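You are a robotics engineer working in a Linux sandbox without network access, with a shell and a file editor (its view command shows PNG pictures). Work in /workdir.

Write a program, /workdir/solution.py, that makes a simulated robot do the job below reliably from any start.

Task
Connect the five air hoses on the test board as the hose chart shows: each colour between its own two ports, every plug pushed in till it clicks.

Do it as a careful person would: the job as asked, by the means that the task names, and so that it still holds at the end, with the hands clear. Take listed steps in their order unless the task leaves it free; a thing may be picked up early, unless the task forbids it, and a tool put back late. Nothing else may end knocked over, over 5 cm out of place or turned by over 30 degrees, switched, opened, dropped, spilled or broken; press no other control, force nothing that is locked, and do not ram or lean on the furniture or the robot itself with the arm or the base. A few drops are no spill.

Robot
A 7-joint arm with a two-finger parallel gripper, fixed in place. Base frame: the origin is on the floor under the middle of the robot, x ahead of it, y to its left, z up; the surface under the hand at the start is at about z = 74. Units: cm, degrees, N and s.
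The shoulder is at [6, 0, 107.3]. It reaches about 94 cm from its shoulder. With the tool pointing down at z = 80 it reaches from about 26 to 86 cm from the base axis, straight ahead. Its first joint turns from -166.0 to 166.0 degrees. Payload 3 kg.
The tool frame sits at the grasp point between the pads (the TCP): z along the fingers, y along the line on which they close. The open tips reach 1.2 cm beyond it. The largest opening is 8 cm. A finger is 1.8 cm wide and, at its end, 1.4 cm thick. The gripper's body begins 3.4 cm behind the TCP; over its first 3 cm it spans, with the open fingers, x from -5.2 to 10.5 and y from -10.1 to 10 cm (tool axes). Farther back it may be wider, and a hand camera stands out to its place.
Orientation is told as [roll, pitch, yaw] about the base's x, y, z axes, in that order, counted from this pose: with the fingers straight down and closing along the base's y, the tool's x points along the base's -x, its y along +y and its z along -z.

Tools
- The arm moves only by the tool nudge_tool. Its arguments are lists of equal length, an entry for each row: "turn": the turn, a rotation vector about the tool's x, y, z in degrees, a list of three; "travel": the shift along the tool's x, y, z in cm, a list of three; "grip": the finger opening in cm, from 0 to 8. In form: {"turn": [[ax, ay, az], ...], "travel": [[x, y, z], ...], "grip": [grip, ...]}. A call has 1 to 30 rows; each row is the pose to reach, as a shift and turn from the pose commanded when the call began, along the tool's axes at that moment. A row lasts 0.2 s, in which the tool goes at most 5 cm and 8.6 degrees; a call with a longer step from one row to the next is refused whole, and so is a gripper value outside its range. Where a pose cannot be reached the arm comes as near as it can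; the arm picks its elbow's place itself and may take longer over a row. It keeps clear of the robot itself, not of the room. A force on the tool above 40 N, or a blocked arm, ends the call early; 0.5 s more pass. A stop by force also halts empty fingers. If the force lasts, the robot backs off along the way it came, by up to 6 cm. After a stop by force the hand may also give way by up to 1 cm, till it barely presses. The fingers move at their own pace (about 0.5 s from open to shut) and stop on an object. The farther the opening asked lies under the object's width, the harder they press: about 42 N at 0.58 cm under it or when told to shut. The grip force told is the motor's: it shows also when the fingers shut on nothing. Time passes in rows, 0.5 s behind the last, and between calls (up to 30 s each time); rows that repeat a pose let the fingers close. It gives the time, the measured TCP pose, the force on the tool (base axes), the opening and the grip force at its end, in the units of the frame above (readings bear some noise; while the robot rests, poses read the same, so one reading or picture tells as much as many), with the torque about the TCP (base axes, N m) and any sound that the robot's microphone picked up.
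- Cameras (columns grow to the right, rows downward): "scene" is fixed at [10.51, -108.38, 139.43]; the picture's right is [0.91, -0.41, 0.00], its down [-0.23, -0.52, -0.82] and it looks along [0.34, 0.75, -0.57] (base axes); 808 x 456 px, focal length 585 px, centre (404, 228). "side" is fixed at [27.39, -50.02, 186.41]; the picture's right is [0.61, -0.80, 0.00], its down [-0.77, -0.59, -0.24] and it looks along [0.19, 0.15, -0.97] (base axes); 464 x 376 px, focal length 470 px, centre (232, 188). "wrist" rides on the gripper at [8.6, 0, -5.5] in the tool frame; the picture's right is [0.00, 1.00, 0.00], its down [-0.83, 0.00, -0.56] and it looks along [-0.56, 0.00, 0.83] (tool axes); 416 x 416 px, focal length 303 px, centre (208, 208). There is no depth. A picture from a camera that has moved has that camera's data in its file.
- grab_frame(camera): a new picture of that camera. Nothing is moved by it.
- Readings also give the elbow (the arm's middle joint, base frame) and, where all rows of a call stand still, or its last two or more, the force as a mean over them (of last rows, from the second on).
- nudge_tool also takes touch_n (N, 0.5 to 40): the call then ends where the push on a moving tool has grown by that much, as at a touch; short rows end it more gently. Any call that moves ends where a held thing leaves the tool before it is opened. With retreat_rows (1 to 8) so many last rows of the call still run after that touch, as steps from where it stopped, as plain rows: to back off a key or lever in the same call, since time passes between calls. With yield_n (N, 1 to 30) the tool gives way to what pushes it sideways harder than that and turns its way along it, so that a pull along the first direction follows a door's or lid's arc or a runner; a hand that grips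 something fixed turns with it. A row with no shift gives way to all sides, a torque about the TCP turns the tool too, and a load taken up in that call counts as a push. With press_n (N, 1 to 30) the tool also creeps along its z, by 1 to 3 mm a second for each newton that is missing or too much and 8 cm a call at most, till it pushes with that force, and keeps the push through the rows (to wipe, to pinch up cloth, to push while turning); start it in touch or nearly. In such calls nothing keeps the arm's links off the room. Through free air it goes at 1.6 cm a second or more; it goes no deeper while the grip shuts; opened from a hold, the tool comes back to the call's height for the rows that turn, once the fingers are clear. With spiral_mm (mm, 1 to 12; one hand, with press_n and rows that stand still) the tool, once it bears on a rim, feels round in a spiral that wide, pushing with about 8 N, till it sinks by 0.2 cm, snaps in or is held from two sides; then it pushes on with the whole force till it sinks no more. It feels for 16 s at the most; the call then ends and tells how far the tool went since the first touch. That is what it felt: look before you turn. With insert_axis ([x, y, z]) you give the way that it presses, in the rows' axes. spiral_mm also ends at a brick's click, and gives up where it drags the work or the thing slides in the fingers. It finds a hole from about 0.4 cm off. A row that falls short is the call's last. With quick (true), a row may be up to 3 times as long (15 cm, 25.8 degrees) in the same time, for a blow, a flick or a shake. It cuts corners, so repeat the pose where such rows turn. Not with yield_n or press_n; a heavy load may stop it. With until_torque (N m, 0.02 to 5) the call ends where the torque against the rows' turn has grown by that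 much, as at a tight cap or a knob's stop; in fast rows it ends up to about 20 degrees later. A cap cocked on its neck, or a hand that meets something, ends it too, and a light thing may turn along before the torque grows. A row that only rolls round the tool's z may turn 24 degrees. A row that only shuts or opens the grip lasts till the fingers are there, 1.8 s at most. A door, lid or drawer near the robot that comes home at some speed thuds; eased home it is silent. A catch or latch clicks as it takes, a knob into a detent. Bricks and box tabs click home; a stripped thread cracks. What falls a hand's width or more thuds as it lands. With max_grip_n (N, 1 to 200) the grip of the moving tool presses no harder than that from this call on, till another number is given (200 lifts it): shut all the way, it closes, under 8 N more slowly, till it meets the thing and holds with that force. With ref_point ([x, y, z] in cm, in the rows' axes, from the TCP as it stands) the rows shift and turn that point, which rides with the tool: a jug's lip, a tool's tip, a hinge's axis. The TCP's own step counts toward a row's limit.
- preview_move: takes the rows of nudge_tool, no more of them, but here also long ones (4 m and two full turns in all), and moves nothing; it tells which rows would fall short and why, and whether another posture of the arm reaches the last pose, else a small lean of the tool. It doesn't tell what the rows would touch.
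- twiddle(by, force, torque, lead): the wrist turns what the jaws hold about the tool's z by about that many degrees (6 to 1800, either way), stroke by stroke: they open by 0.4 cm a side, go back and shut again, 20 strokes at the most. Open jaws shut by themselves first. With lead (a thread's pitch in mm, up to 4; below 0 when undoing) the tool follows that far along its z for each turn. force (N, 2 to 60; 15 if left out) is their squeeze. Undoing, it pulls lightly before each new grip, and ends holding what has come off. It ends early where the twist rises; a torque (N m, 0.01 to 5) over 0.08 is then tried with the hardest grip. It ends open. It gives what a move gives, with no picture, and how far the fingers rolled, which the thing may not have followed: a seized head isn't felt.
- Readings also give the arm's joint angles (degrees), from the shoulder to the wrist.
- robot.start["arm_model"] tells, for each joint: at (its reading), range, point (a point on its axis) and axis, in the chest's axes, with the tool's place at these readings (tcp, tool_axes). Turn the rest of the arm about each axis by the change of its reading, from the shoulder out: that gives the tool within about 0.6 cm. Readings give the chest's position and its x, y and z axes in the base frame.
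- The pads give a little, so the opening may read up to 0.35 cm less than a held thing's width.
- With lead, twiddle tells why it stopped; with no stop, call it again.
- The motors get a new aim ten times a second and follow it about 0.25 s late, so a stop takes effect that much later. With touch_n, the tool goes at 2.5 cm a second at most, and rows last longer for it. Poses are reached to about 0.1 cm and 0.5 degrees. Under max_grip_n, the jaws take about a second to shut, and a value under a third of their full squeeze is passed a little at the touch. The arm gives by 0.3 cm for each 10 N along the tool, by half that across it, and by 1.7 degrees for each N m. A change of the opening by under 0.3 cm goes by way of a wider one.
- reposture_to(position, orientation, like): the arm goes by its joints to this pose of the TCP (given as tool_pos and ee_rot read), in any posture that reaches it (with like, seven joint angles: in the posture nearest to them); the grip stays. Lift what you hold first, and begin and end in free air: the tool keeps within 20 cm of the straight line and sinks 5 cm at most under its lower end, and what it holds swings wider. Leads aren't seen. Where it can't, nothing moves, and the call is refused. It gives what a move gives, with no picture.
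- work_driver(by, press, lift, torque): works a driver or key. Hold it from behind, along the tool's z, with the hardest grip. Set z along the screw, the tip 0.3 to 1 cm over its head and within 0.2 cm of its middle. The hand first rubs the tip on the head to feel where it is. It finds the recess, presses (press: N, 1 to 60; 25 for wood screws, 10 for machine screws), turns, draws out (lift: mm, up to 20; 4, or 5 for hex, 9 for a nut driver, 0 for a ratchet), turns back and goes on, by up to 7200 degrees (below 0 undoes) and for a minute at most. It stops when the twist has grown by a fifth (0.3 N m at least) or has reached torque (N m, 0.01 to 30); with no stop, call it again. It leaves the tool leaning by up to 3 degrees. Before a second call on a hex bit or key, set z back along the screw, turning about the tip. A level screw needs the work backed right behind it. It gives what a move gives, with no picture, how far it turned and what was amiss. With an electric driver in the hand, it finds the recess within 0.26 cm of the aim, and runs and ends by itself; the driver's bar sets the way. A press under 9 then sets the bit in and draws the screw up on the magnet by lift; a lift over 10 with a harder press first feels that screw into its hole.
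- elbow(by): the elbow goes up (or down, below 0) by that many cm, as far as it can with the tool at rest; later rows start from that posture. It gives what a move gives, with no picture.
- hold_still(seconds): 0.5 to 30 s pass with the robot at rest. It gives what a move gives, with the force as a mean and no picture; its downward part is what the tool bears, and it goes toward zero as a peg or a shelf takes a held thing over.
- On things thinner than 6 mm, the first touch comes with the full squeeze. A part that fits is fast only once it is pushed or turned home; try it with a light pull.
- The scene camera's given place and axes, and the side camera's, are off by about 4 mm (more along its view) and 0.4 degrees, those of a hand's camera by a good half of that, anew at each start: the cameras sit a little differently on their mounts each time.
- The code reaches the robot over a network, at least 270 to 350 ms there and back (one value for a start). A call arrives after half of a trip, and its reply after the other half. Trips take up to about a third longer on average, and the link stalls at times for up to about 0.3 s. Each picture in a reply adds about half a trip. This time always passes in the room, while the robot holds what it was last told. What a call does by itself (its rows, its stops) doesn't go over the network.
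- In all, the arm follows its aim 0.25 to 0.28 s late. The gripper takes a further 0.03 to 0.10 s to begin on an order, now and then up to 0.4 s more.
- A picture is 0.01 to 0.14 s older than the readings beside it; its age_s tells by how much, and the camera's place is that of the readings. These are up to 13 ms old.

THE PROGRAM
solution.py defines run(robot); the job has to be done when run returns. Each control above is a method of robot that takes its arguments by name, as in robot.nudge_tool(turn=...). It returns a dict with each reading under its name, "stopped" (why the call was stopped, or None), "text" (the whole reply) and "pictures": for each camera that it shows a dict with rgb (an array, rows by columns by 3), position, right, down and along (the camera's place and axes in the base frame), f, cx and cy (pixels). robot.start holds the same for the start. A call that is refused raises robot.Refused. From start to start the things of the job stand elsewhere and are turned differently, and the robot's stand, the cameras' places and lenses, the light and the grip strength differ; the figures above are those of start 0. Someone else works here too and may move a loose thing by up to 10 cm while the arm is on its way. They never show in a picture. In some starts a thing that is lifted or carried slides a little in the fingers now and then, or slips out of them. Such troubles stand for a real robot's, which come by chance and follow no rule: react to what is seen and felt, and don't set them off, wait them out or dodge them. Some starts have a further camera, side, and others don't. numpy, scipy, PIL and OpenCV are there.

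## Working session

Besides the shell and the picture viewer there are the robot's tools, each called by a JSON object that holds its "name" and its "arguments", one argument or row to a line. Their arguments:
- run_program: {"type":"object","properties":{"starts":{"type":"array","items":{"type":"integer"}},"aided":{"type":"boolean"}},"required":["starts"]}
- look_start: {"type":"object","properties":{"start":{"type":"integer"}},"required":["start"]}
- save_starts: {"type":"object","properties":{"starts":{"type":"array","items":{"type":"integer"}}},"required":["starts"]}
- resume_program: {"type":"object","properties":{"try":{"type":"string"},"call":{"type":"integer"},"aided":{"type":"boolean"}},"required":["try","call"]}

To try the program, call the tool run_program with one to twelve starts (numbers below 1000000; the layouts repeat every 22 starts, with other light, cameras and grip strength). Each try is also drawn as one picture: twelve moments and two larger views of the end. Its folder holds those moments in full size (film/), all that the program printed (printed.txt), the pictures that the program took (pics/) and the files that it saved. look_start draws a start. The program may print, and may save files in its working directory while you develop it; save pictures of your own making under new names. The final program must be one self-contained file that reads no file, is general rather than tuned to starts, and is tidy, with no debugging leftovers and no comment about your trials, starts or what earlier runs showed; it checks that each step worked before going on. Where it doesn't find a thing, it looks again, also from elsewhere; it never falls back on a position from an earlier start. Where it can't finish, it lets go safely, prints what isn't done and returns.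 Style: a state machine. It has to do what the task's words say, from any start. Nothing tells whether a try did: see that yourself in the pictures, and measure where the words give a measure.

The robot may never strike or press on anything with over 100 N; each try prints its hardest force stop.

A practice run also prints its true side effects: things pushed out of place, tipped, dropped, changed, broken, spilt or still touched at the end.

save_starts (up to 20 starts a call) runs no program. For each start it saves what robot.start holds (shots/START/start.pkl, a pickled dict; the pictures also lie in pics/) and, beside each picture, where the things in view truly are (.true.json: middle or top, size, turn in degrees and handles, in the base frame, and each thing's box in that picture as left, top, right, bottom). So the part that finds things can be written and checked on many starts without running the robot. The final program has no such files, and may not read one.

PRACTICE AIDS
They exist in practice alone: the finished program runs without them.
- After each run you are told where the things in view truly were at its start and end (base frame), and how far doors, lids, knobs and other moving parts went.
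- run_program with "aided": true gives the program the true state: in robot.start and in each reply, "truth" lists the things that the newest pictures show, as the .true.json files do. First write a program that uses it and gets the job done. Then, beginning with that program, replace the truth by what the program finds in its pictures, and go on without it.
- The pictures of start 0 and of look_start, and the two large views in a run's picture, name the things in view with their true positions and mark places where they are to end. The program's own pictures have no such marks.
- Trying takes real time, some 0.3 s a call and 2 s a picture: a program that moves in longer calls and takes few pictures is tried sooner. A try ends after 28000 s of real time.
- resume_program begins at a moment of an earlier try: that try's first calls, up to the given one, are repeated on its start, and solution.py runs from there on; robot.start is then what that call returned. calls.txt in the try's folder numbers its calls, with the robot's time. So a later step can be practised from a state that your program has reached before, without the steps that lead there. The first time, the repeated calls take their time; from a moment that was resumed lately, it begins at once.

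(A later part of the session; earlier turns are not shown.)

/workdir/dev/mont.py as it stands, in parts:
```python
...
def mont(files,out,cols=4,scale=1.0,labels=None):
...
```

{"name": "run_program", "arguments": {
  "starts": [150,151,152,153,154,155,156,157,158,159,160,161]
}}

```text
start 150: the program ran to its end; ended at 1361 s after 501 calls; force stops 0; side effects: none; picture: runs/041_start150/film.png
truly, at the start (base frame, cm): blue air hose middle [49.3, 56.5, 74.4]; blue hose plug middle [31.9, 56.0, 74.7], turned 88.0 degrees; blue hose plug middle [66.7, 56.7, 74.6], turned 91.0 degrees; blue air hose middle [8.7, 69.9, 74.4]; blue hose plug middle [-7.6, 75.3, 74.6], turned 65.0 degrees; blue hose plug middle [25.9, 67.8, 74.6], turned 88.0 degrees; red air hose middle [37.6, 55.6, 74.4]; red hose plug middle [20.6, 59.4, 74.6], turned 78.0 degrees; red hose plug middle [54.6, 51.7, 74.6], turned 77.0 degrees; yellow air hose middle [5.3, 53.0, 74.6]; yellow hose plug middle [-11.6, 50.3, 74.7], turned 92.0 degrees; yellow hose plug middle [22.2, 54.6, 74.7], turned 88.0 degrees; green air hose middle [1.6, 67.0, 74.4]; green hose plug middle [-15.7, 68.7, 74.6], turned 85.0 degrees; green hose plug middle [18.9, 65.0, 74.6], turned 83.0 degrees
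truly, at the end (base frame, cm): blue air hose middle [6.2, 47.1, 86.6]; blue hose plug middle [14.0, 46.6, 80.4], turned -29.0 degrees; blue hose plug middle [6.0, 46.5, 80.0], turned 59.0 degrees; blue air hose middle [7.8, 37.0, 89.0]; blue hose plug middle [14.0, 37.0, 80.4], turned -156.0 degrees; blue hose plug middle [6.0, 37.0, 80.0], turned 140.0 degrees; red air hose middle [28.0, 49.2, 87.0]; red hose plug middle [32.8, 46.5, 80.8], turned 0.0 degrees; red hose plug middle [18.5, 46.6, 80.4], turned 120.0 degrees; yellow air hose middle [5.1, 53.9, 74.9]; yellow hose plug middle [-11.5, 50.3, 74.7], turned 92.0 degrees; yellow hose plug middle [21.1, 60.1, 74.8], turned 108.0 degrees; green air hose middle [27.5, 39.2, 88.2]; green hose plug middle [33.8, 37.0, 80.8], turned 10.0 degrees; green hose plug middle [18.5, 37.0, 80.4], turned 121.0 degrees
PUSHER IN: the arm stopped short: stopped in row 4: the force on the tool changed by as much as was asked; the commanded pose now lies on the row's line, as far along as the tool got
PUSHER IN: the arm stopped short: stopped in row 3: the force on the tool changed by as much as was asked; the commanded pose now lies on the row's line, as far along as the tool got
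PUSHER IN: the arm stopped short: stopped in row 2: the force on the tool changed by as much as was asked; the commanded pose now lies on the row's line, as far along as the tool got
PUSHER IN: the arm stopped short: stopped in row 2: the force on the tool changed by as much as was asked; the commanded pose now lies on the row's line, as far along as the tool got
PUSHER IN: the arm stopped short: stopped in row 2: the force on the tool changed by as much as was asked; the commanded pose now lies on the row's line, as far along as the tool got
PUSHER IN: the arm stopped short: stopped in row 2: the force on the tool changed by as much as was asked; the commanded pose now lies on the row's line, as far along as the tool got
PUSHER IN: the arm stopped short: stopped in row 4: the force on the tool changed by as much as was asked; the commanded pose now lies on the row's line, as far along as the tool got
PUSHER IN: the arm stopped short: stopped in row 6: the force on the tool changed by as much as was asked; the commanded pose now lies on the row's line, as far along as the tool got
PUSHER IN: the arm stopped short: stopped in row 5: the force on the tool changed by as much as was asked; the commanded pose now lies on the row's line, as far along as the tool got
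PUSHER IN: the arm stopped short: stopped in row 3: the force on the tool changed by as much as was asked; the commanded pose now lies on the row's line, as far along as the tool got
Not done: no latched plug in PUSHER IN, PUSH B

start 151: the program ran to its end; ended at 1380 s after 416 calls; force stops 0; side effects: none; picture: runs/041_start151/film.png
truly, at the start (base frame, cm): blue air hose middle [29.4, 66.9, 75.0]; blue hose plug middle [15.7, 70.6, 74.7], turned 98.0 degrees; blue hose plug middle [30.9, 53.6, 74.8], turned 156.0 degrees; blue air hose middle [13.6, 67.6, 74.4]; blue hose plug middle [-3.8, 67.5, 74.6], turned 91.0 degrees; blue hose plug middle [31.0, 68.3, 74.6], turned 93.0 degrees; red air hose middle [47.1, 57.1, 74.4]; red hose plug middle [29.6, 57.1, 74.6], turned 87.0 degrees; red hose plug middle [64.5, 57.7, 74.6], turned 92.0 degrees; yellow air hose middle [6.1, 59.2, 74.8]; yellow hose plug middle [-11.0, 57.0, 74.7], turned 105.0 degrees; yellow hose plug middle [23.1, 56.7, 74.7], turned -105.0 degrees; green air hose middle [9.2, 56.1, 74.4]; green hose plug middle [-7.6, 51.5, 74.6], turned 99.0 degrees; green hose plug middle [25.3, 62.4, 74.6], turned 114.0 degrees
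truly, at the end (base frame, cm): blue air hose middle [13.3, 38.6, 88.9]; blue hose plug middle [11.0, 37.0, 80.0], turned 80.0 degrees; blue hose plug middle [19.0, 37.0, 80.4], turned -123.0 degrees; blue air hose middle [15.0, 46.5, 89.4]; blue hose plug middle [11.1, 46.5, 80.1], turned -117.0 degrees; blue hose plug middle [19.0, 46.6, 80.4], turned 151.0 degrees; red air hose middle [33.5, 47.6, 86.3]; red hose plug middle [37.8, 46.5, 80.8], turned 1.0 degrees; red hose plug middle [23.5, 46.5, 80.4], turned 91.0 degrees; yellow air hose middle [37.8, 47.8, 87.8]; yellow hose plug middle [45.2, 46.5, 80.8], turned 65.0 degrees; yellow hose plug middle [28.0, 46.5, 80.4], turned 59.0 degrees; green air hose middle [32.2, 38.8, 88.6]; green hose plug middle [38.8, 37.0, 80.8], turned 10.0 degrees; green hose plug middle [23.5, 37.0, 80.4], turned 119.0 degrees
LIFT P: the arm stopped short: stopped in row 3: the held thing left the tool; the commanded pose is now the measured one
LIFT P: the arm stopped short: stopped in row 4: the held thing left the tool; the commanded pose is now the measured one
All five hoses are connected.

start 152: the program ran to its end; ended at 1071 s after 337 calls; force stops 0; side effects: none; picture: runs/041_start152/film.png
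truly, at the start (base frame, cm): blue air hose middle [49.1, 51.3, 74.4]; blue hose plug middle [32.2, 55.4, 74.6], turned 76.0 degrees; blue hose plug middle [66.0, 47.1, 74.6], turned 76.0 degrees; blue air hose middle [-4.5, 59.6, 74.4]; blue hose plug middle [-21.9, 59.7, 74.6], turned 90.0 degrees; blue hose plug middle [12.9, 59.6, 74.6], turned 90.0 degrees; red air hose middle [43.3, 64.2, 74.4]; red hose plug middle [25.9, 64.1, 74.6], turned 90.0 degrees; red hose plug middle [60.7, 64.2, 74.6], turned 90.0 degrees; yellow air hose middle [3.0, 56.1, 74.4]; yellow hose plug middle [-14.4, 54.8, 74.6], turned 94.0 degrees; yellow hose plug middle [20.3, 57.4, 74.6], turned 94.0 degrees; green air hose middle [-1.3, 64.2, 74.4]; green hose plug middle [-18.6, 64.9, 74.6], turned 88.0 degrees; green hose plug middle [16.1, 63.4, 74.6], turned 88.0 degrees
truly, at the end (base frame, cm): blue air hose middle [6.4, 46.2, 86.6]; blue hose plug middle [14.0, 46.6, 80.4], turned 0.0 degrees; blue hose plug middle [6.0, 46.5, 80.0], turned 67.0 degrees; blue air hose middle [8.0, 36.2, 89.1]; blue hose plug middle [14.0, 37.0, 80.4], turned -130.0 degrees; blue hose plug middle [6.0, 37.0, 80.0], turned 169.0 degrees; red air hose middle [28.8, 47.6, 83.3]; red hose plug middle [18.6, 46.5, 80.4], turned -56.0 degrees; red hose plug middle [32.8, 46.5, 80.8], turned -179.0 degrees; yellow air hose middle [33.1, 47.3, 88.0]; yellow hose plug middle [40.2, 46.5, 80.8], turned 5.0 degrees; yellow hose plug middle [23.0, 46.6, 80.4], turned 120.0 degrees; green air hose middle [27.4, 38.9, 88.5]; green hose plug middle [33.8, 37.0, 80.8], turned 11.0 degrees; green hose plug middle [18.5, 37.0, 80.4], turned 129.0 degrees
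All five hoses are connected.

start 153: the program ran to its end; ended at 1902 s after 709 calls; force stops 1, the hardest at 40 N; side effects: none; picture: runs/041_start153/film.png
truly, at the start (base frame, cm): blue air hose middle [60.5, 24.0, 74.4]; blue hose plug middle [49.0, 37.1, 74.6], turned 41.0 degrees; blue hose plug middle [72.0, 11.0, 74.6], turned 41.0 degrees; blue air hose middle [29.2, 62.5, 74.4]; blue hose plug middle [16.5, 74.4, 74.6], turned 47.0 degrees; blue hose plug middle [41.9, 50.6, 74.6], turned 47.0 degrees; red air hose middle [69.7, 24.6, 74.4]; red hose plug middle [58.3, 37.7, 74.6], turned 41.0 degrees; red hose plug middle [81.1, 11.5, 74.6], turned 41.0 degrees; yellow air hose middle [27.4, 55.7, 74.4]; yellow hose plug middle [13.3, 65.9, 74.6], turned 54.0 degrees; yellow hose plug middle [41.5, 45.5, 74.6], turned 54.0 degrees; green air hose middle [44.8, 60.0, 74.4]; green hose plug middle [36.8, 75.5, 74.6], turned 27.0 degrees; green hose plug middle [52.8, 44.6, 74.6], turned 27.0 degrees
truly, at the end (base frame, cm): blue air hose middle [26.6, 45.8, 86.3]; blue hose plug middle [32.2, 40.6, 80.4], turned -45.0 degrees; blue hose plug middle [26.6, 46.3, 80.0], turned 15.0 degrees; blue air hose middle [20.7, 38.3, 88.9]; blue hose plug middle [19.8, 39.6, 80.0], turned -86.0 degrees; blue hose plug middle [25.4, 33.9, 80.4], turned -20.0 degrees; red air hose middle [43.6, 32.9, 82.9]; red hose plug middle [35.3, 37.5, 80.4], turned -118.0 degrees; red hose plug middle [45.5, 27.4, 80.8], turned 140.0 degrees; yellow air hose middle [46.8, 28.2, 87.0]; yellow hose plug middle [50.7, 22.1, 80.8], turned -27.0 degrees; yellow hose plug middle [38.6, 34.3, 80.4], turned 46.0 degrees; green air hose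 middle [33.8, 24.7, 86.9]; green hose plug middle [39.4, 19.9, 80.8], turned -34.0 degrees; green hose plug middle [28.6, 30.7, 80.4], turned -45.0 degrees
LIFT UP: the arm stopped short: stopped in row 5: the held thing left the tool; the commanded pose is now the measured one
LIFT A: the hose left the fingers
AIR 1: the arm stopped short: stopped in row 3: the held thing left the tool; the commanded pose is now the measured one
PUSH A: cannot get at the red plug at [ 25.5 -18.2   0.8]
All five hoses are connected.

start 154: the program ran to its end; ended at 1366 s after 428 calls; force stops 0; side effects: none; picture: runs/041_start154/film.png
truly, at the start (base frame, cm): blue air hose middle [51.7, -51.4, 74.4]; blue hose plug middle [51.0, -34.0, 74.6], turned 2.0 degrees; blue hose plug middle [52.4, -68.8, 74.6], turned 2.0 degrees; blue air hose middle [55.5, -7.2, 74.4]; blue hose plug middle [55.5, 10.2, 74.6], turned 0.0 degrees; blue hose plug middle [55.5, -24.6, 74.6], turned 0.0 degrees; red air hose middle [56.4, -54.5, 74.4]; red hose plug middle [56.4, -37.1, 74.6], turned 0.0 degrees; red hose plug middle [56.4, -71.9, 74.6], turned 0.0 degrees; yellow air hose middle [49.3, -5.3, 74.4]; yellow hose plug middle [49.1, 12.1, 74.6], turned 1.0 degrees; yellow hose plug middle [49.5, -22.7, 74.6], turned 1.0 degrees; green air hose middle [62.4, -5.8, 74.4]; green hose plug middle [63.6, 11.5, 74.6], turned -4.0 degrees; green hose plug middle [61.3, -23.2, 74.6], turned -4.0 degrees; hose chart middle [78.9, -33.7, 87.3], turned -74.0 degrees
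truly, at the end (base frame, cm): blue air hose middle [41.0, -11.5, 87.6]; blue hose plug middle [41.5, -19.0, 80.4], turned -135.0 degrees; blue hose plug middle [41.4, -11.0, 80.0], turned -2.0 degrees; blue air hose middle [32.4, -13.2, 89.2]; blue hose plug middle [32.0, -19.1, 80.4], turned 117.0 degrees; blue hose plug middle [32.1, -11.0, 80.0], turned 68.0 degrees; red air hose middle [42.8, -33.8, 83.6]; red hose plug middle [41.5, -37.8, 80.8], turned -90.0 degrees; red hose plug middle [41.5, -23.6, 80.4], turned 26.0 degrees; yellow air hose middle [42.4, -38.2, 88.0]; yellow hose plug middle [41.5, -45.1, 80.8], turned -83.0 degrees; yellow hose plug middle [41.5, -28.0, 80.4], turned 39.0 degrees; green air hose middle [31.7, -31.5, 84.8]; green hose plug middle [32.0, -38.8, 80.8], turned -81.0 degrees; green hose plug middle [32.1, -23.5, 80.4], turned 88.0 degrees
LIFT A: the hose left the fingers
LIFT A: the arm stopped short: stopped in row 4: the held thing left the tool; the commanded pose is now the measured one
PUSHER OUT: the arm stopped short: stopped in row 4: the held thing left the tool; the commanded pose is now the measured one
All five hoses are connected.

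start 155: the program ran to its end; ended at 966 s after 315 calls; force stops 0; side effects: none; picture: runs/041_start155/film.png
truly, at the start (base frame, cm): blue air hose middle [64.2, 20.4, 74.4]; blue hose plug middle [53.2, 33.9, 74.6], turned 39.0 degrees; blue hose plug middle [75.2, 7.0, 74.6], turned 39.0 degrees; blue air hose middle [36.6, 57.7, 74.5]; blue hose plug middle [30.2, 73.4, 74.7], turned 7.0 degrees; blue hose plug middle [47.3, 44.1, 74.6], turned 46.0 degrees; red air hose middle [69.0, 29.1, 74.4]; red hose plug middle [54.9, 39.2, 74.6], turned 55.0 degrees; red hose plug middle [83.2, 19.0, 74.6], turned 55.0 degrees; yellow air hose middle [27.9, 58.6, 74.4]; yellow hose plug middle [15.1, 70.4, 74.6], turned 52.0 degrees; yellow hose plug middle [39.2, 45.4, 74.6], turned 37.0 degrees; green air hose middle [38.4, 60.1, 74.3]; green hose plug middle [26.6, 72.9, 74.7], turned 47.0 degrees; green hose plug middle [50.2, 47.3, 74.6], turned 43.0 degrees
truly, at the end (base frame, cm): blue air hose middle [26.8, 46.0, 86.6]; blue hose plug middle [32.2, 40.7, 80.4], turned -44.0 degrees; blue hose plug middle [26.5, 46.3, 80.0], turned 12.0 degrees; blue air hose middle [20.7, 38.3, 88.9]; blue hose plug middle [19.8, 39.6, 80.0], turned -85.0 degrees; blue hose plug middle [25.5, 33.9, 80.4], turned -21.0 degrees; red air hose middle [43.3, 30.9, 86.3]; red hose plug middle [45.5, 27.4, 80.8], turned -70.0 degrees; red hose plug middle [35.4, 37.5, 80.4], turned 71.0 degrees; yellow air hose middle [46.5, 27.9, 87.9]; yellow hose plug middle [38.6, 34.3, 80.4], turned -105.0 degrees; yellow hose plug middle [50.7, 22.1, 80.8], turned 140.0 degrees; green air hose middle [36.3, 25.7, 88.4]; green hose plug middle [28.6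, 30.7, 80.4], turned -101.0 degrees; green hose plug middle [39.4, 19.9, 80.8], turned 145.0 degrees
All five hoses are connected.

start 156: the program ran to its end; ended at 1012 s after 314 calls; force stops 0; side effects: none; picture: runs/041_start156/film.png
truly, at the start (base frame, cm): blue air hose middle [47.1, -42.4, 74.4]; blue hose plug middle [50.8, -25.4, 74.6], turned -12.0 degrees; blue hose plug middle [43.4, -59.4, 74.6], turned -12.0 degrees; blue air hose middle [56.9, 3.2, 74.6]; blue hose plug middle [54.1, 19.9, 74.6], turned 0.0 degrees; blue hose plug middle [65.6, -11.5, 74.7], turned 42.0 degrees; red air hose middle [56.7, -43.3, 74.4]; red hose plug middle [58.1, -26.0, 74.6], turned -4.0 degrees; red hose plug middle [55.4, -60.7, 74.6], turned -4.0 degrees; yellow air hose middle [52.3, -2.5, 74.4]; yellow hose plug middle [49.1, 14.6, 74.6], turned 10.0 degrees; yellow hose plug middle [55.0, -19.7, 74.6], turned 7.0 degrees; green air hose middle [58.9, 7.0, 74.3]; green hose plug middle [58.5, 24.4, 74.6], turned 0.0 degrees; green hose plug middle [58.8, -10.4, 74.7], turned -4.0 degrees
truly, at the end (base frame, cm): blue air hose middle [41.2, -1.7, 87.5]; blue hose plug middle [41.5, -9.0, 80.4], turned -103.0 degrees; blue hose plug middle [41.5, -1.0, 80.0], turned -30.0 degrees; blue air hose middle [32.3, -2.9, 89.0]; blue hose plug middle [32.0, -9.0, 80.4], turned 173.0 degrees; blue hose plug middle [32.0, -1.0, 80.0], turned 69.0 degrees; red air hose middle [42.7, -23.9, 83.7]; red hose plug middle [41.5, -13.6, 80.4], turned -151.0 degrees; red hose plug middle [41.5, -27.8, 80.8], turned 90.0 degrees; yellow air hose middle [42.3, -28.1, 88.0]; yellow hose plug middle [41.5, -35.2, 80.8], turned -86.0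 degrees; yellow hose plug middle [41.6, -18.0, 80.4], turned 32.0 degrees; green air hose middle [34.0, -22.7, 88.1]; green hose plug middle [32.0, -28.8, 80.8], turned -81.0 degrees; green hose plug middle [32.0, -13.5, 80.4], turned 26.0 degrees
All five hoses are connected.

start 157: the program ran to its end; ended at 1090 s after 353 calls; force stops 0; side effects: none; picture: runs/041_start157/film.png
truly, at the start (base frame, cm): blue air hose middle [51.3, 33.2, 74.4]; blue hose plug middle [38.8, 45.2, 74.6], turned 46.0 degrees; blue hose plug middle [63.9, 21.2, 74.6], turned 46.0 degrees; blue air hose middle [26.4, 66.3, 74.4]; blue hose plug middle [14.0, 78.6, 74.6], turned 45.0 degrees; blue hose plug middle [38.7, 54.1, 74.6], turned 45.0 degrees; red air hose middle [60.6, 36.2, 74.4]; red hose plug middle [45.7, 45.2, 74.6], turned 59.0 degrees; red hose plug middle [75.5, 27.3, 74.6], turned 59.0 degrees; yellow air hose middle [36.7, 60.1, 74.4]; yellow hose plug middle [23.4, 71.2, 74.6], turned 50.0 degrees; yellow hose plug middle [50.1, 49.0, 74.6], turned 50.0 degrees; green air hose middle [31.6, 70.8, 74.4]; green hose plug middle [18.8, 82.6, 74.6], turned 47.0 degrees; green hose plug middle [44.4, 59.0, 74.6], turned 47.0 degrees; hose chart middle [55.0, 69.5, 87.3], turned -52.0 degrees
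truly, at the end (base frame, cm): blue air hose middle [20.3, 53.7, 86.8]; blue hose plug middle [25.1, 47.7, 80.4], turned -76.0 degrees; blue hose plug middle [19.4, 53.4, 80.0], turned -3.0 degrees; blue air hose middle [13.9, 45.3, 89.0]; blue hose plug middle [12.7, 46.7, 80.0], turned -82.0 degrees; blue hose plug middle [18.4, 41.0, 80.4], turned -19.0 degrees; red air hose middle [36.3, 38.0, 85.7]; red hose plug middle [38.4, 34.4, 80.8], turned -46.0 degrees; red hose plug middle [28.3, 44.5, 80.4], turned 75.0 degrees; yellow air hose middle [40.1, 35.2, 87.7]; yellow hose plug middle [31.5, 41.3, 80.4], turned -22.0 degrees; yellow hose plug middle [43.6, 29.2, 80.8], turned 23.0 degrees; green air hose middle [29.0, 33.1, 88.6]; green hose plug middle [32.4, 27.0, 80.8], turned -35.0 degrees; green hose plug middle [21.6, 37.8, 80.4], turned 74.0 degrees
PUSH P: the fingers do not hold the plug's body
All five hoses are connected.

start 158: the program ran to its end; ended at 1363 s after 439 calls; force stops 0; side effects: none; picture: runs/041_start158/film.png
truly, at the start (base frame, cm): blue air hose middle [75.5, 3.9, 74.4]; blue hose plug middle [66.1, 18.6, 74.6], turned 33.0 degrees; blue hose plug middle [84.8, -10.7, 74.6], turned 33.0 degrees; blue air hose middle [47.2, 44.8, 74.4]; blue hose plug middle [34.9, 57.1, 74.6], turned 45.0 degrees; blue hose plug middle [59.5, 32.5, 74.6], turned 45.0 degrees; red air hose middle [84.0, 7.0, 74.4]; red hose plug middle [74.9, 21.9, 74.6], turned 32.0 degrees; red hose plug middle [93.1, -7.8, 74.6], turned 32.0 degrees; yellow air hose middle [40.0, 40.3, 74.4]; yellow hose plug middle [25.2, 49.4, 74.6], turned 58.0 degrees; yellow hose plug middle [54.9, 31.2, 74.6], turned 58.0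 degrees; green air hose middle [48.9, 50.6, 74.4]; green hose plug middle [37.7, 63.8, 74.6], turned 40.0 degrees; green hose plug middle [60.2, 37.3, 74.6], turned 40.0 degrees
truly, at the end (base frame, cm): blue air hose middle [41.0, 32.4, 86.8]; blue hose plug middle [46.3, 26.6, 80.5], turned -96.0 degrees; blue hose plug middle [40.7, 32.2, 80.0], turned 15.0 degrees; blue air hose middle [35.1, 24.2, 89.0]; blue hose plug middle [39.6, 19.8, 80.4], turned 161.0 degrees; blue hose plug middle [33.9, 25.5, 80.0], turned 93.0 degrees; red air hose middle [57.6, 16.5, 85.6]; red hose plug middle [59.6, 13.2, 80.8], turned 76.0 degrees; red hose plug middle [49.5, 23.3, 80.4], turned -45.0 degrees; yellow air hose middle [61.6, 14.9, 87.6]; yellow hose plug middle [64.8, 8.0, 80.8], turned -43.0 degrees; yellow hose plug middle [52.7, 20.2, 80.4], turned 130.0 degrees; green air hose middle [50.9, 11.8, 88.2]; green hose plug middle [53.6, 5.8, 80.8], turned -34.0 degrees; green hose plug middle [42.8, 16.6, 80.4], turned 76.0 degrees
All five hoses are connected.

start 159: the program ran to its end; ended at 1114 s after 363 calls; force stops 0; side effects: none; picture: runs/041_start159/film.png
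truly, at the start (base frame, cm): blue air hose middle [46.7, 55.1, 74.4]; blue hose plug middle [29.3, 55.2, 74.6], turned 90.0 degrees; blue hose plug middle [64.1, 55.0, 74.6], turned 90.0 degrees; blue air hose middle [-4.3, 58.2, 74.4]; blue hose plug middle [-21.7, 58.5, 74.6], turned 89.0 degrees; blue hose plug middle [13.1, 57.9, 74.6], turned 89.0 degrees; red air hose middle [39.0, 60.1, 74.4]; red hose plug middle [21.6, 60.0, 74.6], turned 90.0 degrees; red hose plug middle [56.4, 60.2, 74.6], turned 90.0 degrees; yellow air hose middle [3.3, 54.2, 74.4]; yellow hose plug middle [-14.0, 52.6, 74.6], turned 95.0 degrees; yellow hose plug middle [20.6, 55.7, 74.6], turned 95.0 degrees; green air hose middle [9.1, 64.9, 74.4]; green hose plug middle [-8.2, 65.5, 74.6], turned 88.0 degrees; green hose plug middle [26.5, 64.3, 74.6], turned 88.0 degrees
truly, at the end (base frame, cm): blue air hose middle [8.2, 46.0, 88.5]; blue hose plug middle [6.0, 46.5, 80.0], turned -121.0 degrees; blue hose plug middle [14.0, 46.5, 80.4], turned 178.0 degrees; blue air hose middle [7.7, 36.9, 89.0]; blue hose plug middle [14.0, 37.0, 80.4], turned -154.0 degrees; blue hose plug middle [6.0, 37.0, 80.0], turned 141.0 degrees; red air hose middle [28.8, 47.7, 83.7]; red hose plug middle [32.8, 46.5, 80.8], turned -1.0 degrees; red hose plug middle [18.5, 46.5, 80.4], turned 104.0 degrees; yellow air hose middle [33.4, 47.5, 87.5]; yellow hose plug middle [40.2, 46.5, 80.8], turned 5.0 degrees; yellow hose plug middle [23.0, 46.5, 80.4], turned 120.0 degrees; green air hose middle [27.2, 39.0, 88.7]; green hose plug middle [33.8, 37.0, 80.8], turned 10.0 degrees; green hose plug middle [18.5, 37.1, 80.4], turned 124.0 degrees
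PUSH P: the plug sits badly in the fingers
All five hoses are connected.

start 160: the program ran to its end; ended at 975 s after 310 calls; force stops 0; side effects: none; picture: runs/041_start160/film.png
truly, at the start (base frame, cm): blue air hose middle [67.5, 15.5, 74.4]; blue hose plug middle [57.1, 29.5, 74.6], turned 37.0 degrees; blue hose plug middle [77.9, 1.6, 74.6], turned 37.0 degrees; blue air hose middle [38.6, 52.0, 74.4]; blue hose plug middle [26.4, 64.4, 74.6], turned 45.0 degrees; blue hose plug middle [50.8, 39.6, 74.6], turned 45.0 degrees; red air hose middle [74.7, 23.4, 74.4]; red hose plug middle [62.1, 35.3, 74.6], turned 47.0 degrees; red hose plug middle [87.4, 11.5, 74.6], turned 47.0 degrees; yellow air hose middle [32.6, 50.1, 74.4]; yellow hose plug middle [19.8, 62.0, 74.6], turned 47.0 degrees; yellow hose plug middle [45.3, 38.3, 74.6], turned 47.0 degrees; green air hose middle [44.6, 56.2, 74.4]; green hose plug middle [35.0, 70.7, 74.6], turned 34.0 degrees; green hose plug middle [54.3, 41.7, 74.6], turned 34.0 degrees
truly, at the end (base frame, cm): blue air hose middle [34.5, 39.5, 86.4]; blue hose plug middle [39.3, 33.6, 80.4], turned -57.0 degrees; blue hose plug middle [33.6, 39.2, 80.0], turned 2.0 degrees; blue air hose middle [27.7, 31.1, 88.9]; blue hose plug middle [26.9, 32.5, 80.0], turned -84.0 degrees; blue hose plug middle [32.5, 26.9, 80.4], turned -17.0 degrees; red air hose middle [50.3, 23.9, 83.4]; red hose plug middle [42.4, 30.4, 80.4], turned -104.0 degrees; red hose plug middle [52.5, 20.3, 80.8], turned 136.0 degrees; yellow air hose middle [53.5, 20.4, 87.6]; yellow hose plug middle [57.7, 15.0, 80.8], turned -45.0 degrees; yellow hose plug middle [45.6, 27.2, 80.4], turned 72.0 degrees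; green air hose middle [43.6, 18.8, 88.3]; green hose plug middle [46.5, 12.9, 80.8], turned -38.0 degrees; green hose plug middle [35.7, 23.7, 80.4], turned 75.0 degrees
All five hoses are connected.

start 161: the program ran to its end; ended at 1427 s after 438 calls; force stops 0; side effects: none; picture: runs/041_start161/film.png
truly, at the start (base frame, cm): blue air hose middle [51.4, -45.5, 74.4]; blue hose plug middle [50.9, -28.1, 74.6], turned 2.0 degrees; blue hose plug middle [52.0, -62.9, 74.6], turned 2.0 degrees; blue air hose middle [57.7, -8.8, 74.4]; blue hose plug middle [55.7, 8.5, 74.6], turned 7.0 degrees; blue hose plug middle [59.7, -26.1, 74.6], turned 7.0 degrees; red air hose middle [55.4, -47.1, 74.4]; red hose plug middle [55.3, -29.7, 74.6], turned 0.0 degrees; red hose plug middle [55.5, -64.5, 74.6], turned 0.0 degrees; yellow air hose middle [50.4, -4.5, 74.4]; yellow hose plug middle [49.6, 12.9, 74.6], turned 3.0 degrees; yellow hose plug middle [51.3, -21.9, 74.6], turned 3.0 degrees; green air hose middle [59.2, 5.1, 74.4]; green hose plug middle [58.5, 22.5, 74.6], turned 2.0 degrees; green hose plug middle [60.0, -12.3, 74.6], turned 2.0 degrees
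truly, at the end (base frame, cm): blue air hose middle [41.9, -6.7, 87.6]; blue hose plug middle [41.5, -14.0, 80.4], turned -136.0 degrees; blue hose plug middle [41.5, -6.0, 80.0], turned -39.0 degrees; blue air hose middle [32.9, -9.5, 89.4]; blue hose plug middle [32.0, -14.0, 80.4], turned 54.0 degrees; blue hose plug middle [32.0, -6.0, 80.0], turned 159.0 degrees; red air hose middle [42.7, -27.7, 82.6]; red hose plug middle [41.5, -18.6, 80.4], turned -152.0 degrees; red hose plug middle [41.5, -32.8, 80.8], turned 93.0 degrees; yellow air hose middle [42.4, -33.3, 87.7]; yellow hose plug middle [41.5, -40.2, 80.8], turned -83.0 degrees; yellow hose plug middle [41.5, -23.0, 80.4], turned 35.0 degrees; green air hose middle [34.1, -27.6, 88.2]; green hose plug middle [32.0, -33.8, 80.8], turned -79.0 degrees; green hose plug middle [32.0, -18.5, 80.4], turned 31.0 degrees
PUSH P: found no way for the arm
PUSH B: the plug did not go in
All five hoses are connected.
```

```bash
cd /workdir; cp dev/final.py dev/old/final_041.py; cmp solution.py dev/final.py; cat runs/041_start153/printed.txt; awk '{print $4}' runs/041_start153/calls.txt | sort | uniq -c; grep -v -E "grab_frame$|nudge_tool$|reposture_to$|hold_still$" runs/041_start153/calls.txt | head; ls runs/041_start153/film; ls runs/041_start153/pics | wc -l; cat dev/fin.py
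```

```text
LIFT UP: the arm stopped short: stopped in row 5: the held thing left the tool; the commanded pose is now the measured one
LIFT A: the hose left the fingers
AIR 1: the arm stopped short: stopped in row 3: the held thing left the tool; the commanded pose is now the measured one
PUSH A: cannot get at the red plug at [ 25.5 -18.2   0.8]
All five hoses are connected.
    197 grab_frame
      5 hold_still
    466 nudge_tool
     41 reposture_to
00_0s.png
01_30s.png
02_84s.png
03_186s.png
04_277s.png
05_416s.png
06_604s.png
07_854s.png
08_1129s.png
09_1417s.png
10_1654s.png
11_1902s.png
400
"""views of a run without logs: open_run(run,start) -> get(n), white"""
import json,glob,numpy as np
from PIL import Image
from main import *
def raw(f):
    d=json.load(open(f.replace('.png','.json'))); d['rgb']=np.array(Image.open(f).convert('RGB')); return View.of(d)
def open_run(run,start):
    D='/workdir/runs/%03d_start%d/pics/'%(run,start)
    B=sight_board(raw(D+'001_scene.png'))[0]
    fs=sorted(glob.glob(D+'*_wrist.png'))[1:]
    views=[replace(v,camera=B.inverse()@v.camera) for v in map(raw,fs[:8])]
    board,mount,n=calibrate(views); B=B@board
    def get(k):
        v=raw(D+'%03d_wrist.png'%k); return replace(v,camera=B.inverse()@v.camera@mount)
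    nums=[int(f.split('/')[-1][:3]) for f in fs]
    return get,plate_white([get(k) for k in nums[:8]]),nums
```

View /workdir/runs/041_start153/film.png

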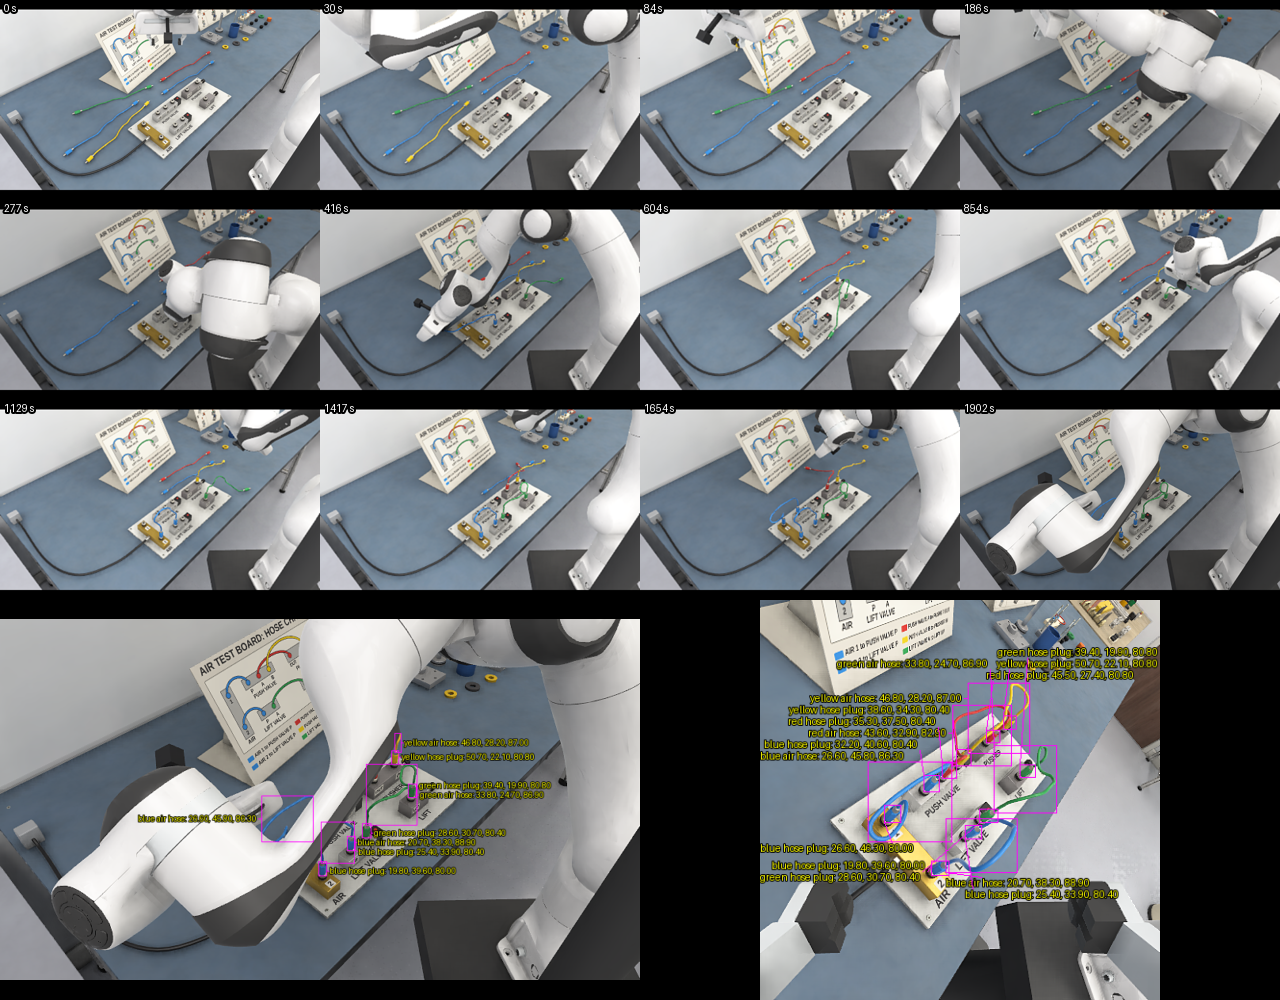

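```bash
cd /workdir; awk '{c=substr($4,1,1); if(c!=p){ if(p!="") printf "%s%d ", p, n; n=0; if(NR-l>25){printf "\n[%d %ds] ", $1,$2; l=NR} } n++; p=c} END{print p n}' runs/041_start153/calls.txt
```

```text
g1 n3 g1 n2 g1 n2 g1 n2 g1 n2 g1 n2 g1 n2 g1 n2 
[26 33s] g1 n2 g1 n2 g1 n2 g1 r1 n1 g1 n1 g1 n3 g1 n1 r1 h1 n1 g1 n5 
[55 126s] g1 n1 r1 n1 g1 n2 g1 n2 g1 r1 n1 g1 n1 g1 n3 g1 n3 r2 n1 
[81 194s] g1 n2 g1 n2 g1 r2 n1 g1 n1 g1 n3 g1 n1 r1 h1 n1 g1 n5 
[108 281s] g1 n1 r2 n1 g1 n2 g1 n2 g1 r1 n1 g1 n1 g1 n3 g1 n2 h1 n1 g1 
[134 371s] n5 g1 n3 g1 n2 g1 r1 n1 g1 n1 g1 n3 g1 n1 g1 n5 
[163 447s] g1 n3 g1 n2 g1 r1 n1 g1 n1 g1 n3 g1 n2 g1 n3 g1 n3 
[190 546s] g1 n3 g1 n8 g1 n2 g1 n2 g1 n2 g1 n2 g1 
[216 618s] n2 g1 n2 g1 n2 g1 n2 g1 n2 g1 n2 g1 n2 g1 n2 g1 n2 
[242 660s] g1 n2 g1 n2 g1 r1 n1 g1 n1 g1 n11 g1 n2 
[268 739s] g1 n2 g1 r2 n1 g1 n2 g1 n2 g1 n2 g1 n2 g1 n2 g1 n2 g1 
[294 782s] n2 g1 n2 g1 n2 g1 n2 g1 n2 g1 n2 g1 n2 g1 n2 g1 r1 n1 
[320 829s] g1 n1 g1 n10 g1 n2 g1 n2 g1 r2 n1 g1 n2 
[346 891s] g1 n2 g1 n2 g1 n2 g1 n2 g1 n2 g1 n2 g1 n2 g1 n2 g1 n2 
[373 930s] g1 n2 g1 n2 g1 n2 g1 n2 g1 r1 n1 g1 n1 g1 n10 
[401 1005s] g1 n2 g1 r1 n1 g1 n1 g1 n10 g1 n2 g1 r1 n1 g1 
[427 1086s] n1 g1 n10 g1 n2 g1 n2 g1 n2 g1 n2 g1 n2 
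[454 1153s] g1 n2 g1 n2 g1 n2 g1 n2 g1 n2 g1 n2 g1 n2 g1 n2 g1 r1 
[480 1195s] n1 g1 n1 g1 n3 g1 n2 g1 n5 g1 n3 g1 n2 g1 n2 
[506 1278s] g1 r1 n1 g1 n1 g1 n4 g1 n1 r2 h1 n1 g1 n5 g1 n1 r1 n1 
[532 1379s] g1 n2 g1 n2 g1 r1 n1 g1 n1 g1 n3 g1 n5 g1 n2 g1 n2 
[559 1430s] g1 r1 n1 g1 n1 g1 n3 g1 n2 h1 n1 g1 n5 g1 n3 g1 n2 
[586 1529s] g1 r2 n1 g1 n1 g1 n3 g1 n1 g1 n5 g1 n1 r1 n1 g1 n2 g1 
[612 1613s] r1 n1 g1 n1 g1 n5 g1 n2 g1 r1 n1 g1 n1 g1 n8 
[639 1702s] r2 n1 g1 n2 g1 r1 n1 g1 n1 g1 n4 g1 n1 g1 n5 g1 n1 
[665 1778s] r2 n1 g1 n2 g1 r1 n1 g1 n1 g1 n3 g1 n1 g1 n3 g1 n3 g1 
[691 1863s] n5 g1 n3 g1 n2 g1 n2 g1 n2 g1
```

```bash
cd /workdir/dev; ls ../runs/041_start153/pics | head -8; cat mont.py; python - <<'EOF'
L=[l.split() for l in open('/workdir/runs/041_start153/calls.txt')]
k=0; m={}
for l in L:
    if l[3]=='grab_frame': k+=1; m[int(l[0])]=(k,l[1])
print({c:v for c,v in m.items() if 170<c<500})
EOF
```

```text
000_scene.json
000_scene.png
000_side.json
000_side.png
000_wrist.json
000_wrist.png
001_scene.json
001_scene.png
import sys,cv2,numpy as np,glob,os
def mont(files,out,cols=4,scale=1.0,labels=None):
    ims=[]
    for i,f in enumerate(files):
        im=cv2.imread(f) if isinstance(f,str) else f.copy()
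        im=cv2.resize(im,None,fx=scale,fy=scale,interpolation=cv2.INTER_CUBIC if scale>1 else cv2.INTER_AREA)
        l=labels[i] if labels else (os.path.basename(f)[:-4] if isinstance(f,str) else str(i))
        cv2.putText(im,l,(3,14),0,0.5,(255,255,255),3); cv2.putText(im,l,(3,14),0,0.5,(0,0,200),1); ims.append(im)
    h=max(i.shape[0] for i in ims); w=max(i.shape[1] for i in ims)
    rows=(len(ims)+cols-1)//cols; M=np.zeros((rows*h,cols*w,3),np.uint8)
    for k,i in enumerate(ims): M[k//cols*h:k//cols*h+i.shape[0],k%cols*w:k%cols*w+i.shape[1]]=i
    cv2.imwrite(out,M)
if __name__=='__main__':
    mont(sys.argv[3:],'/workdir/v/a.png',int(sys.argv[1]),float(sys.argv[2]))
{173: (49, '476.4'), 175: (50, '479.0'), 179: (51, '485.6'), 182: (52, '514.5'), 186: (53, '535.9'), 190: (54, '546.4'), 194: (55, '563.4'), 203: (56, '593.1'), 206: (57, '596.3'), 209: (58, '600.4'), 212: (59, '604.6'), 215: (60, '607.9'), 218: (61, '619.5'), 221: (62, '623.5'), 224: (63, '627.9'), 227: (64, '631.9'), 230: (65, '635.4'), 233: (66, '638.9'), 236: (67, '644.5'), 239: (68, '656.9'), 242: (69, '660.5'), 245: (70, '663.9'), 248: (71, '667.1'), 251: (72, '686.7'), 253: (73, '689.3'), 265: (74, '736.7'), 268: (75, '739.9'), 271: (76, '748.0'), 275: (77, '754.6'), 278: (78, '758.8'), 281: (79, '763.0'), 284: (80, '766.3'), 287: (81, '771.1'), 290: (82, '775.1'), 293: (83, '779.4'), 296: (84, '783.5'), 299: (85, '787.0'), 302: (86, '790.4'), 305: (87, '796.0'), 308: (88, '803.8'), 311: (89, '807.2'), 314: (90, '810.5'), 317: (91, '813.7'), 320: (92, '829.4'), 322: (93, '832.0'), 333: (94, '872.9'), 336: (95, '876.1'), 339: (96, '880.2'), 343: (97, '886.8'), 346: (98, '891.0'), 349: (99, '895.0'), 352: (100, '898.2'), 355: (101, '903.0'), 358: (102, '907.0'), 361: (103, '911.3'), 364: (104, '915.3'),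 367: (105, '920.2'), 370: (106, '923.6'), 373: (107, '930.0'), 376: (108, '937.8'), 379: (109, '941.4'), 382: (110, '945.7'), 385: (111, '948.9'), 388: (112, '962.2'), 390: (113, '964.8'), 401: (114, '1005.0'), 404: (115, '1008.2'), 407: (116, '1019.3'), 409: (117, '1021.8'), 420: (118, '1069.9'), 423: (119, '1073.2'), 426: (120, '1084.0'), 428: (121, '1086.5'), 439: (122, '1134.5'), 442: (123, '1137.7'), 445: (124, '1142.2'), 448: (125, '1145.4'), 451: (126, '1149.6'), 454: (127, '1153.6'), 457: (128, '1156.8'), 460: (129, '1161.8'), 463: (130, '1165.8'), 466: (131, '1170.0'), 469: (132, '1174.0'), 472: (133, '1177.5'), 475: (134, '1180.8'), 478: (135, '1186.5'), 481: (136, '1196.0'), 483: (137, '1198.6'), 487: (138, '1205.4'), 490: (139, '1234.6'), 496: (140, '1251.7')}
```

```bash
cd /workdir/dev; P=../runs/041_start153/pics; python mont.py 5 0.75 $P/0{52,53,54,55,57,70,72,73,74,91,92,93,94}_wrist.png $P/{112,114,116,118,120,122,136}_wrist.png
```

```text
[ WARN:0@0.012] global loadsave.cpp:275 findDecoder imread_('../runs/041_start153/pics/052_wrist.png'): can't open/read file: check file path/integrity
Traceback (most recent call last):
  File "/workdir/dev/mont.py", line 14, in <module>
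    mont(sys.argv[3:],'/workdir/v/a.png',int(sys.argv[1]),float(sys.argv[2]))
    ~~~~^^^^^^^^^^^^^^^^^^^^^^^^^^^^^^^^^^^^^^^^^^^^^^^^^^^^^^^^^^^^^^^^^^^^^
  File "/workdir/dev/mont.py", line 6, in mont
    im=cv2.resize(im,None,fx=scale,fy=scale,interpolation=cv2.INTER_CUBIC if scale>1 else cv2.INTER_AREA)
cv2.error: OpenCV(4.12.0) /io/opencv/modules/imgproc/src/resize.cpp:4208: error: (-215:Assertion failed) !ssize.empty() in function 'resize'
```

View /workdir/v/a.png

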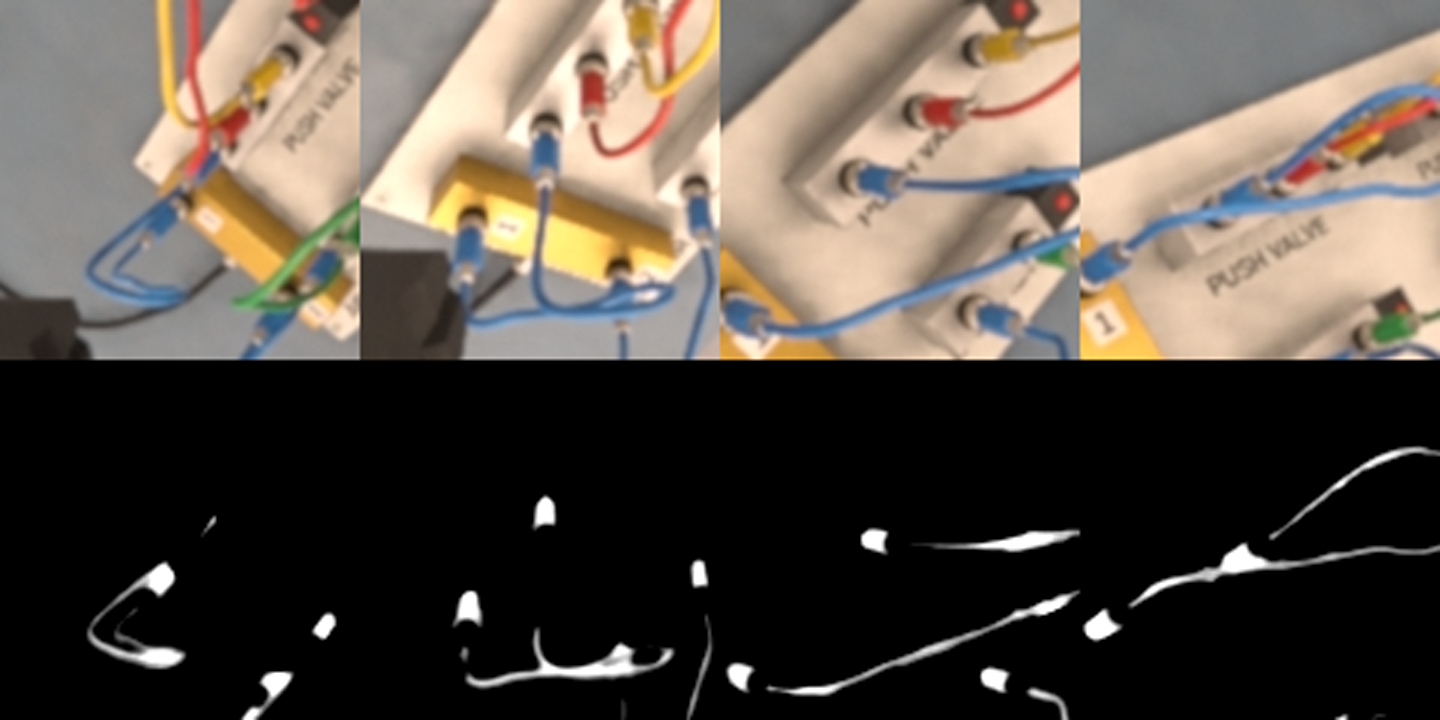

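```bash
cd /workdir/dev; ls ../runs/041_start153/pics/*_wrist.png | xargs -n1 basename | cut -c1-3 | tr '\n' ' ' | cut -c1-400; P=../runs/041_start153/pics; python mont.py 5 0.75 $P/{182,186,190,194,206,245,251,253,265,317,320,322,333,388,401,407,420,426,439,481}_wrist.png
```

```text
000 006 009 013 017 020 024 028 031 035 038 042 046 048 054 062 069 074 078 081 085 087 092 100 104 107 112 114 119 126 133 139 142 145 149 151 155 162 168 173 176 179 181 186 188 195 200 203 206 208 212 216 220 225 229 239 242 245 249 252 255 258 261 264 267 271 274 277 280 283 286 290 292 305 308 311 315 318 321 324 328 331 334 337 340 343 346 349 352 356 359 362 364 376 379 382 386 389 392 395 [ WARN:0@0.008] global loadsave.cpp:275 findDecoder imread_('../runs/041_start153/pics/182_wrist.png'): can't open/read file: check file path/integrity
Traceback (most recent call last):
  File "/workdir/dev/mont.py", line 14, in <module>
    mont(sys.argv[3:],'/workdir/v/a.png',int(sys.argv[1]),float(sys.argv[2]))
    ~~~~^^^^^^^^^^^^^^^^^^^^^^^^^^^^^^^^^^^^^^^^^^^^^^^^^^^^^^^^^^^^^^^^^^^^^
  File "/workdir/dev/mont.py", line 6, in mont
    im=cv2.resize(im,None,fx=scale,fy=scale,interpolation=cv2.INTER_CUBIC if scale>1 else cv2.INTER_AREA)
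cv2.error: OpenCV(4.12.0) /io/opencv/modules/imgproc/src/resize.cpp:4208: error: (-215:Assertion failed) !ssize.empty() in function 'resize'
```

```bash
cd /workdir/dev; cat > fm.py <<'EOF'
"""fm.py run start k...: montage of the k-th grabbed pictures"""
import sys,glob
from mont import mont
fs=sorted(glob.glob('/workdir/runs/%03d_start%s/pics/*_wrist.png'%(int(sys.argv[1]),sys.argv[2])))
ks=list(map(int,sys.argv[3:])); mont([fs[k-1] for k in ks],'/workdir/v/a.png',5,0.75,[str(k) for k in ks])
EOF
python fm.py 41 153 52 53 54 55 57 70 72 73 74 91 92 93 94 112 114 116 118 120 122 136
```

```text
(no output)
```

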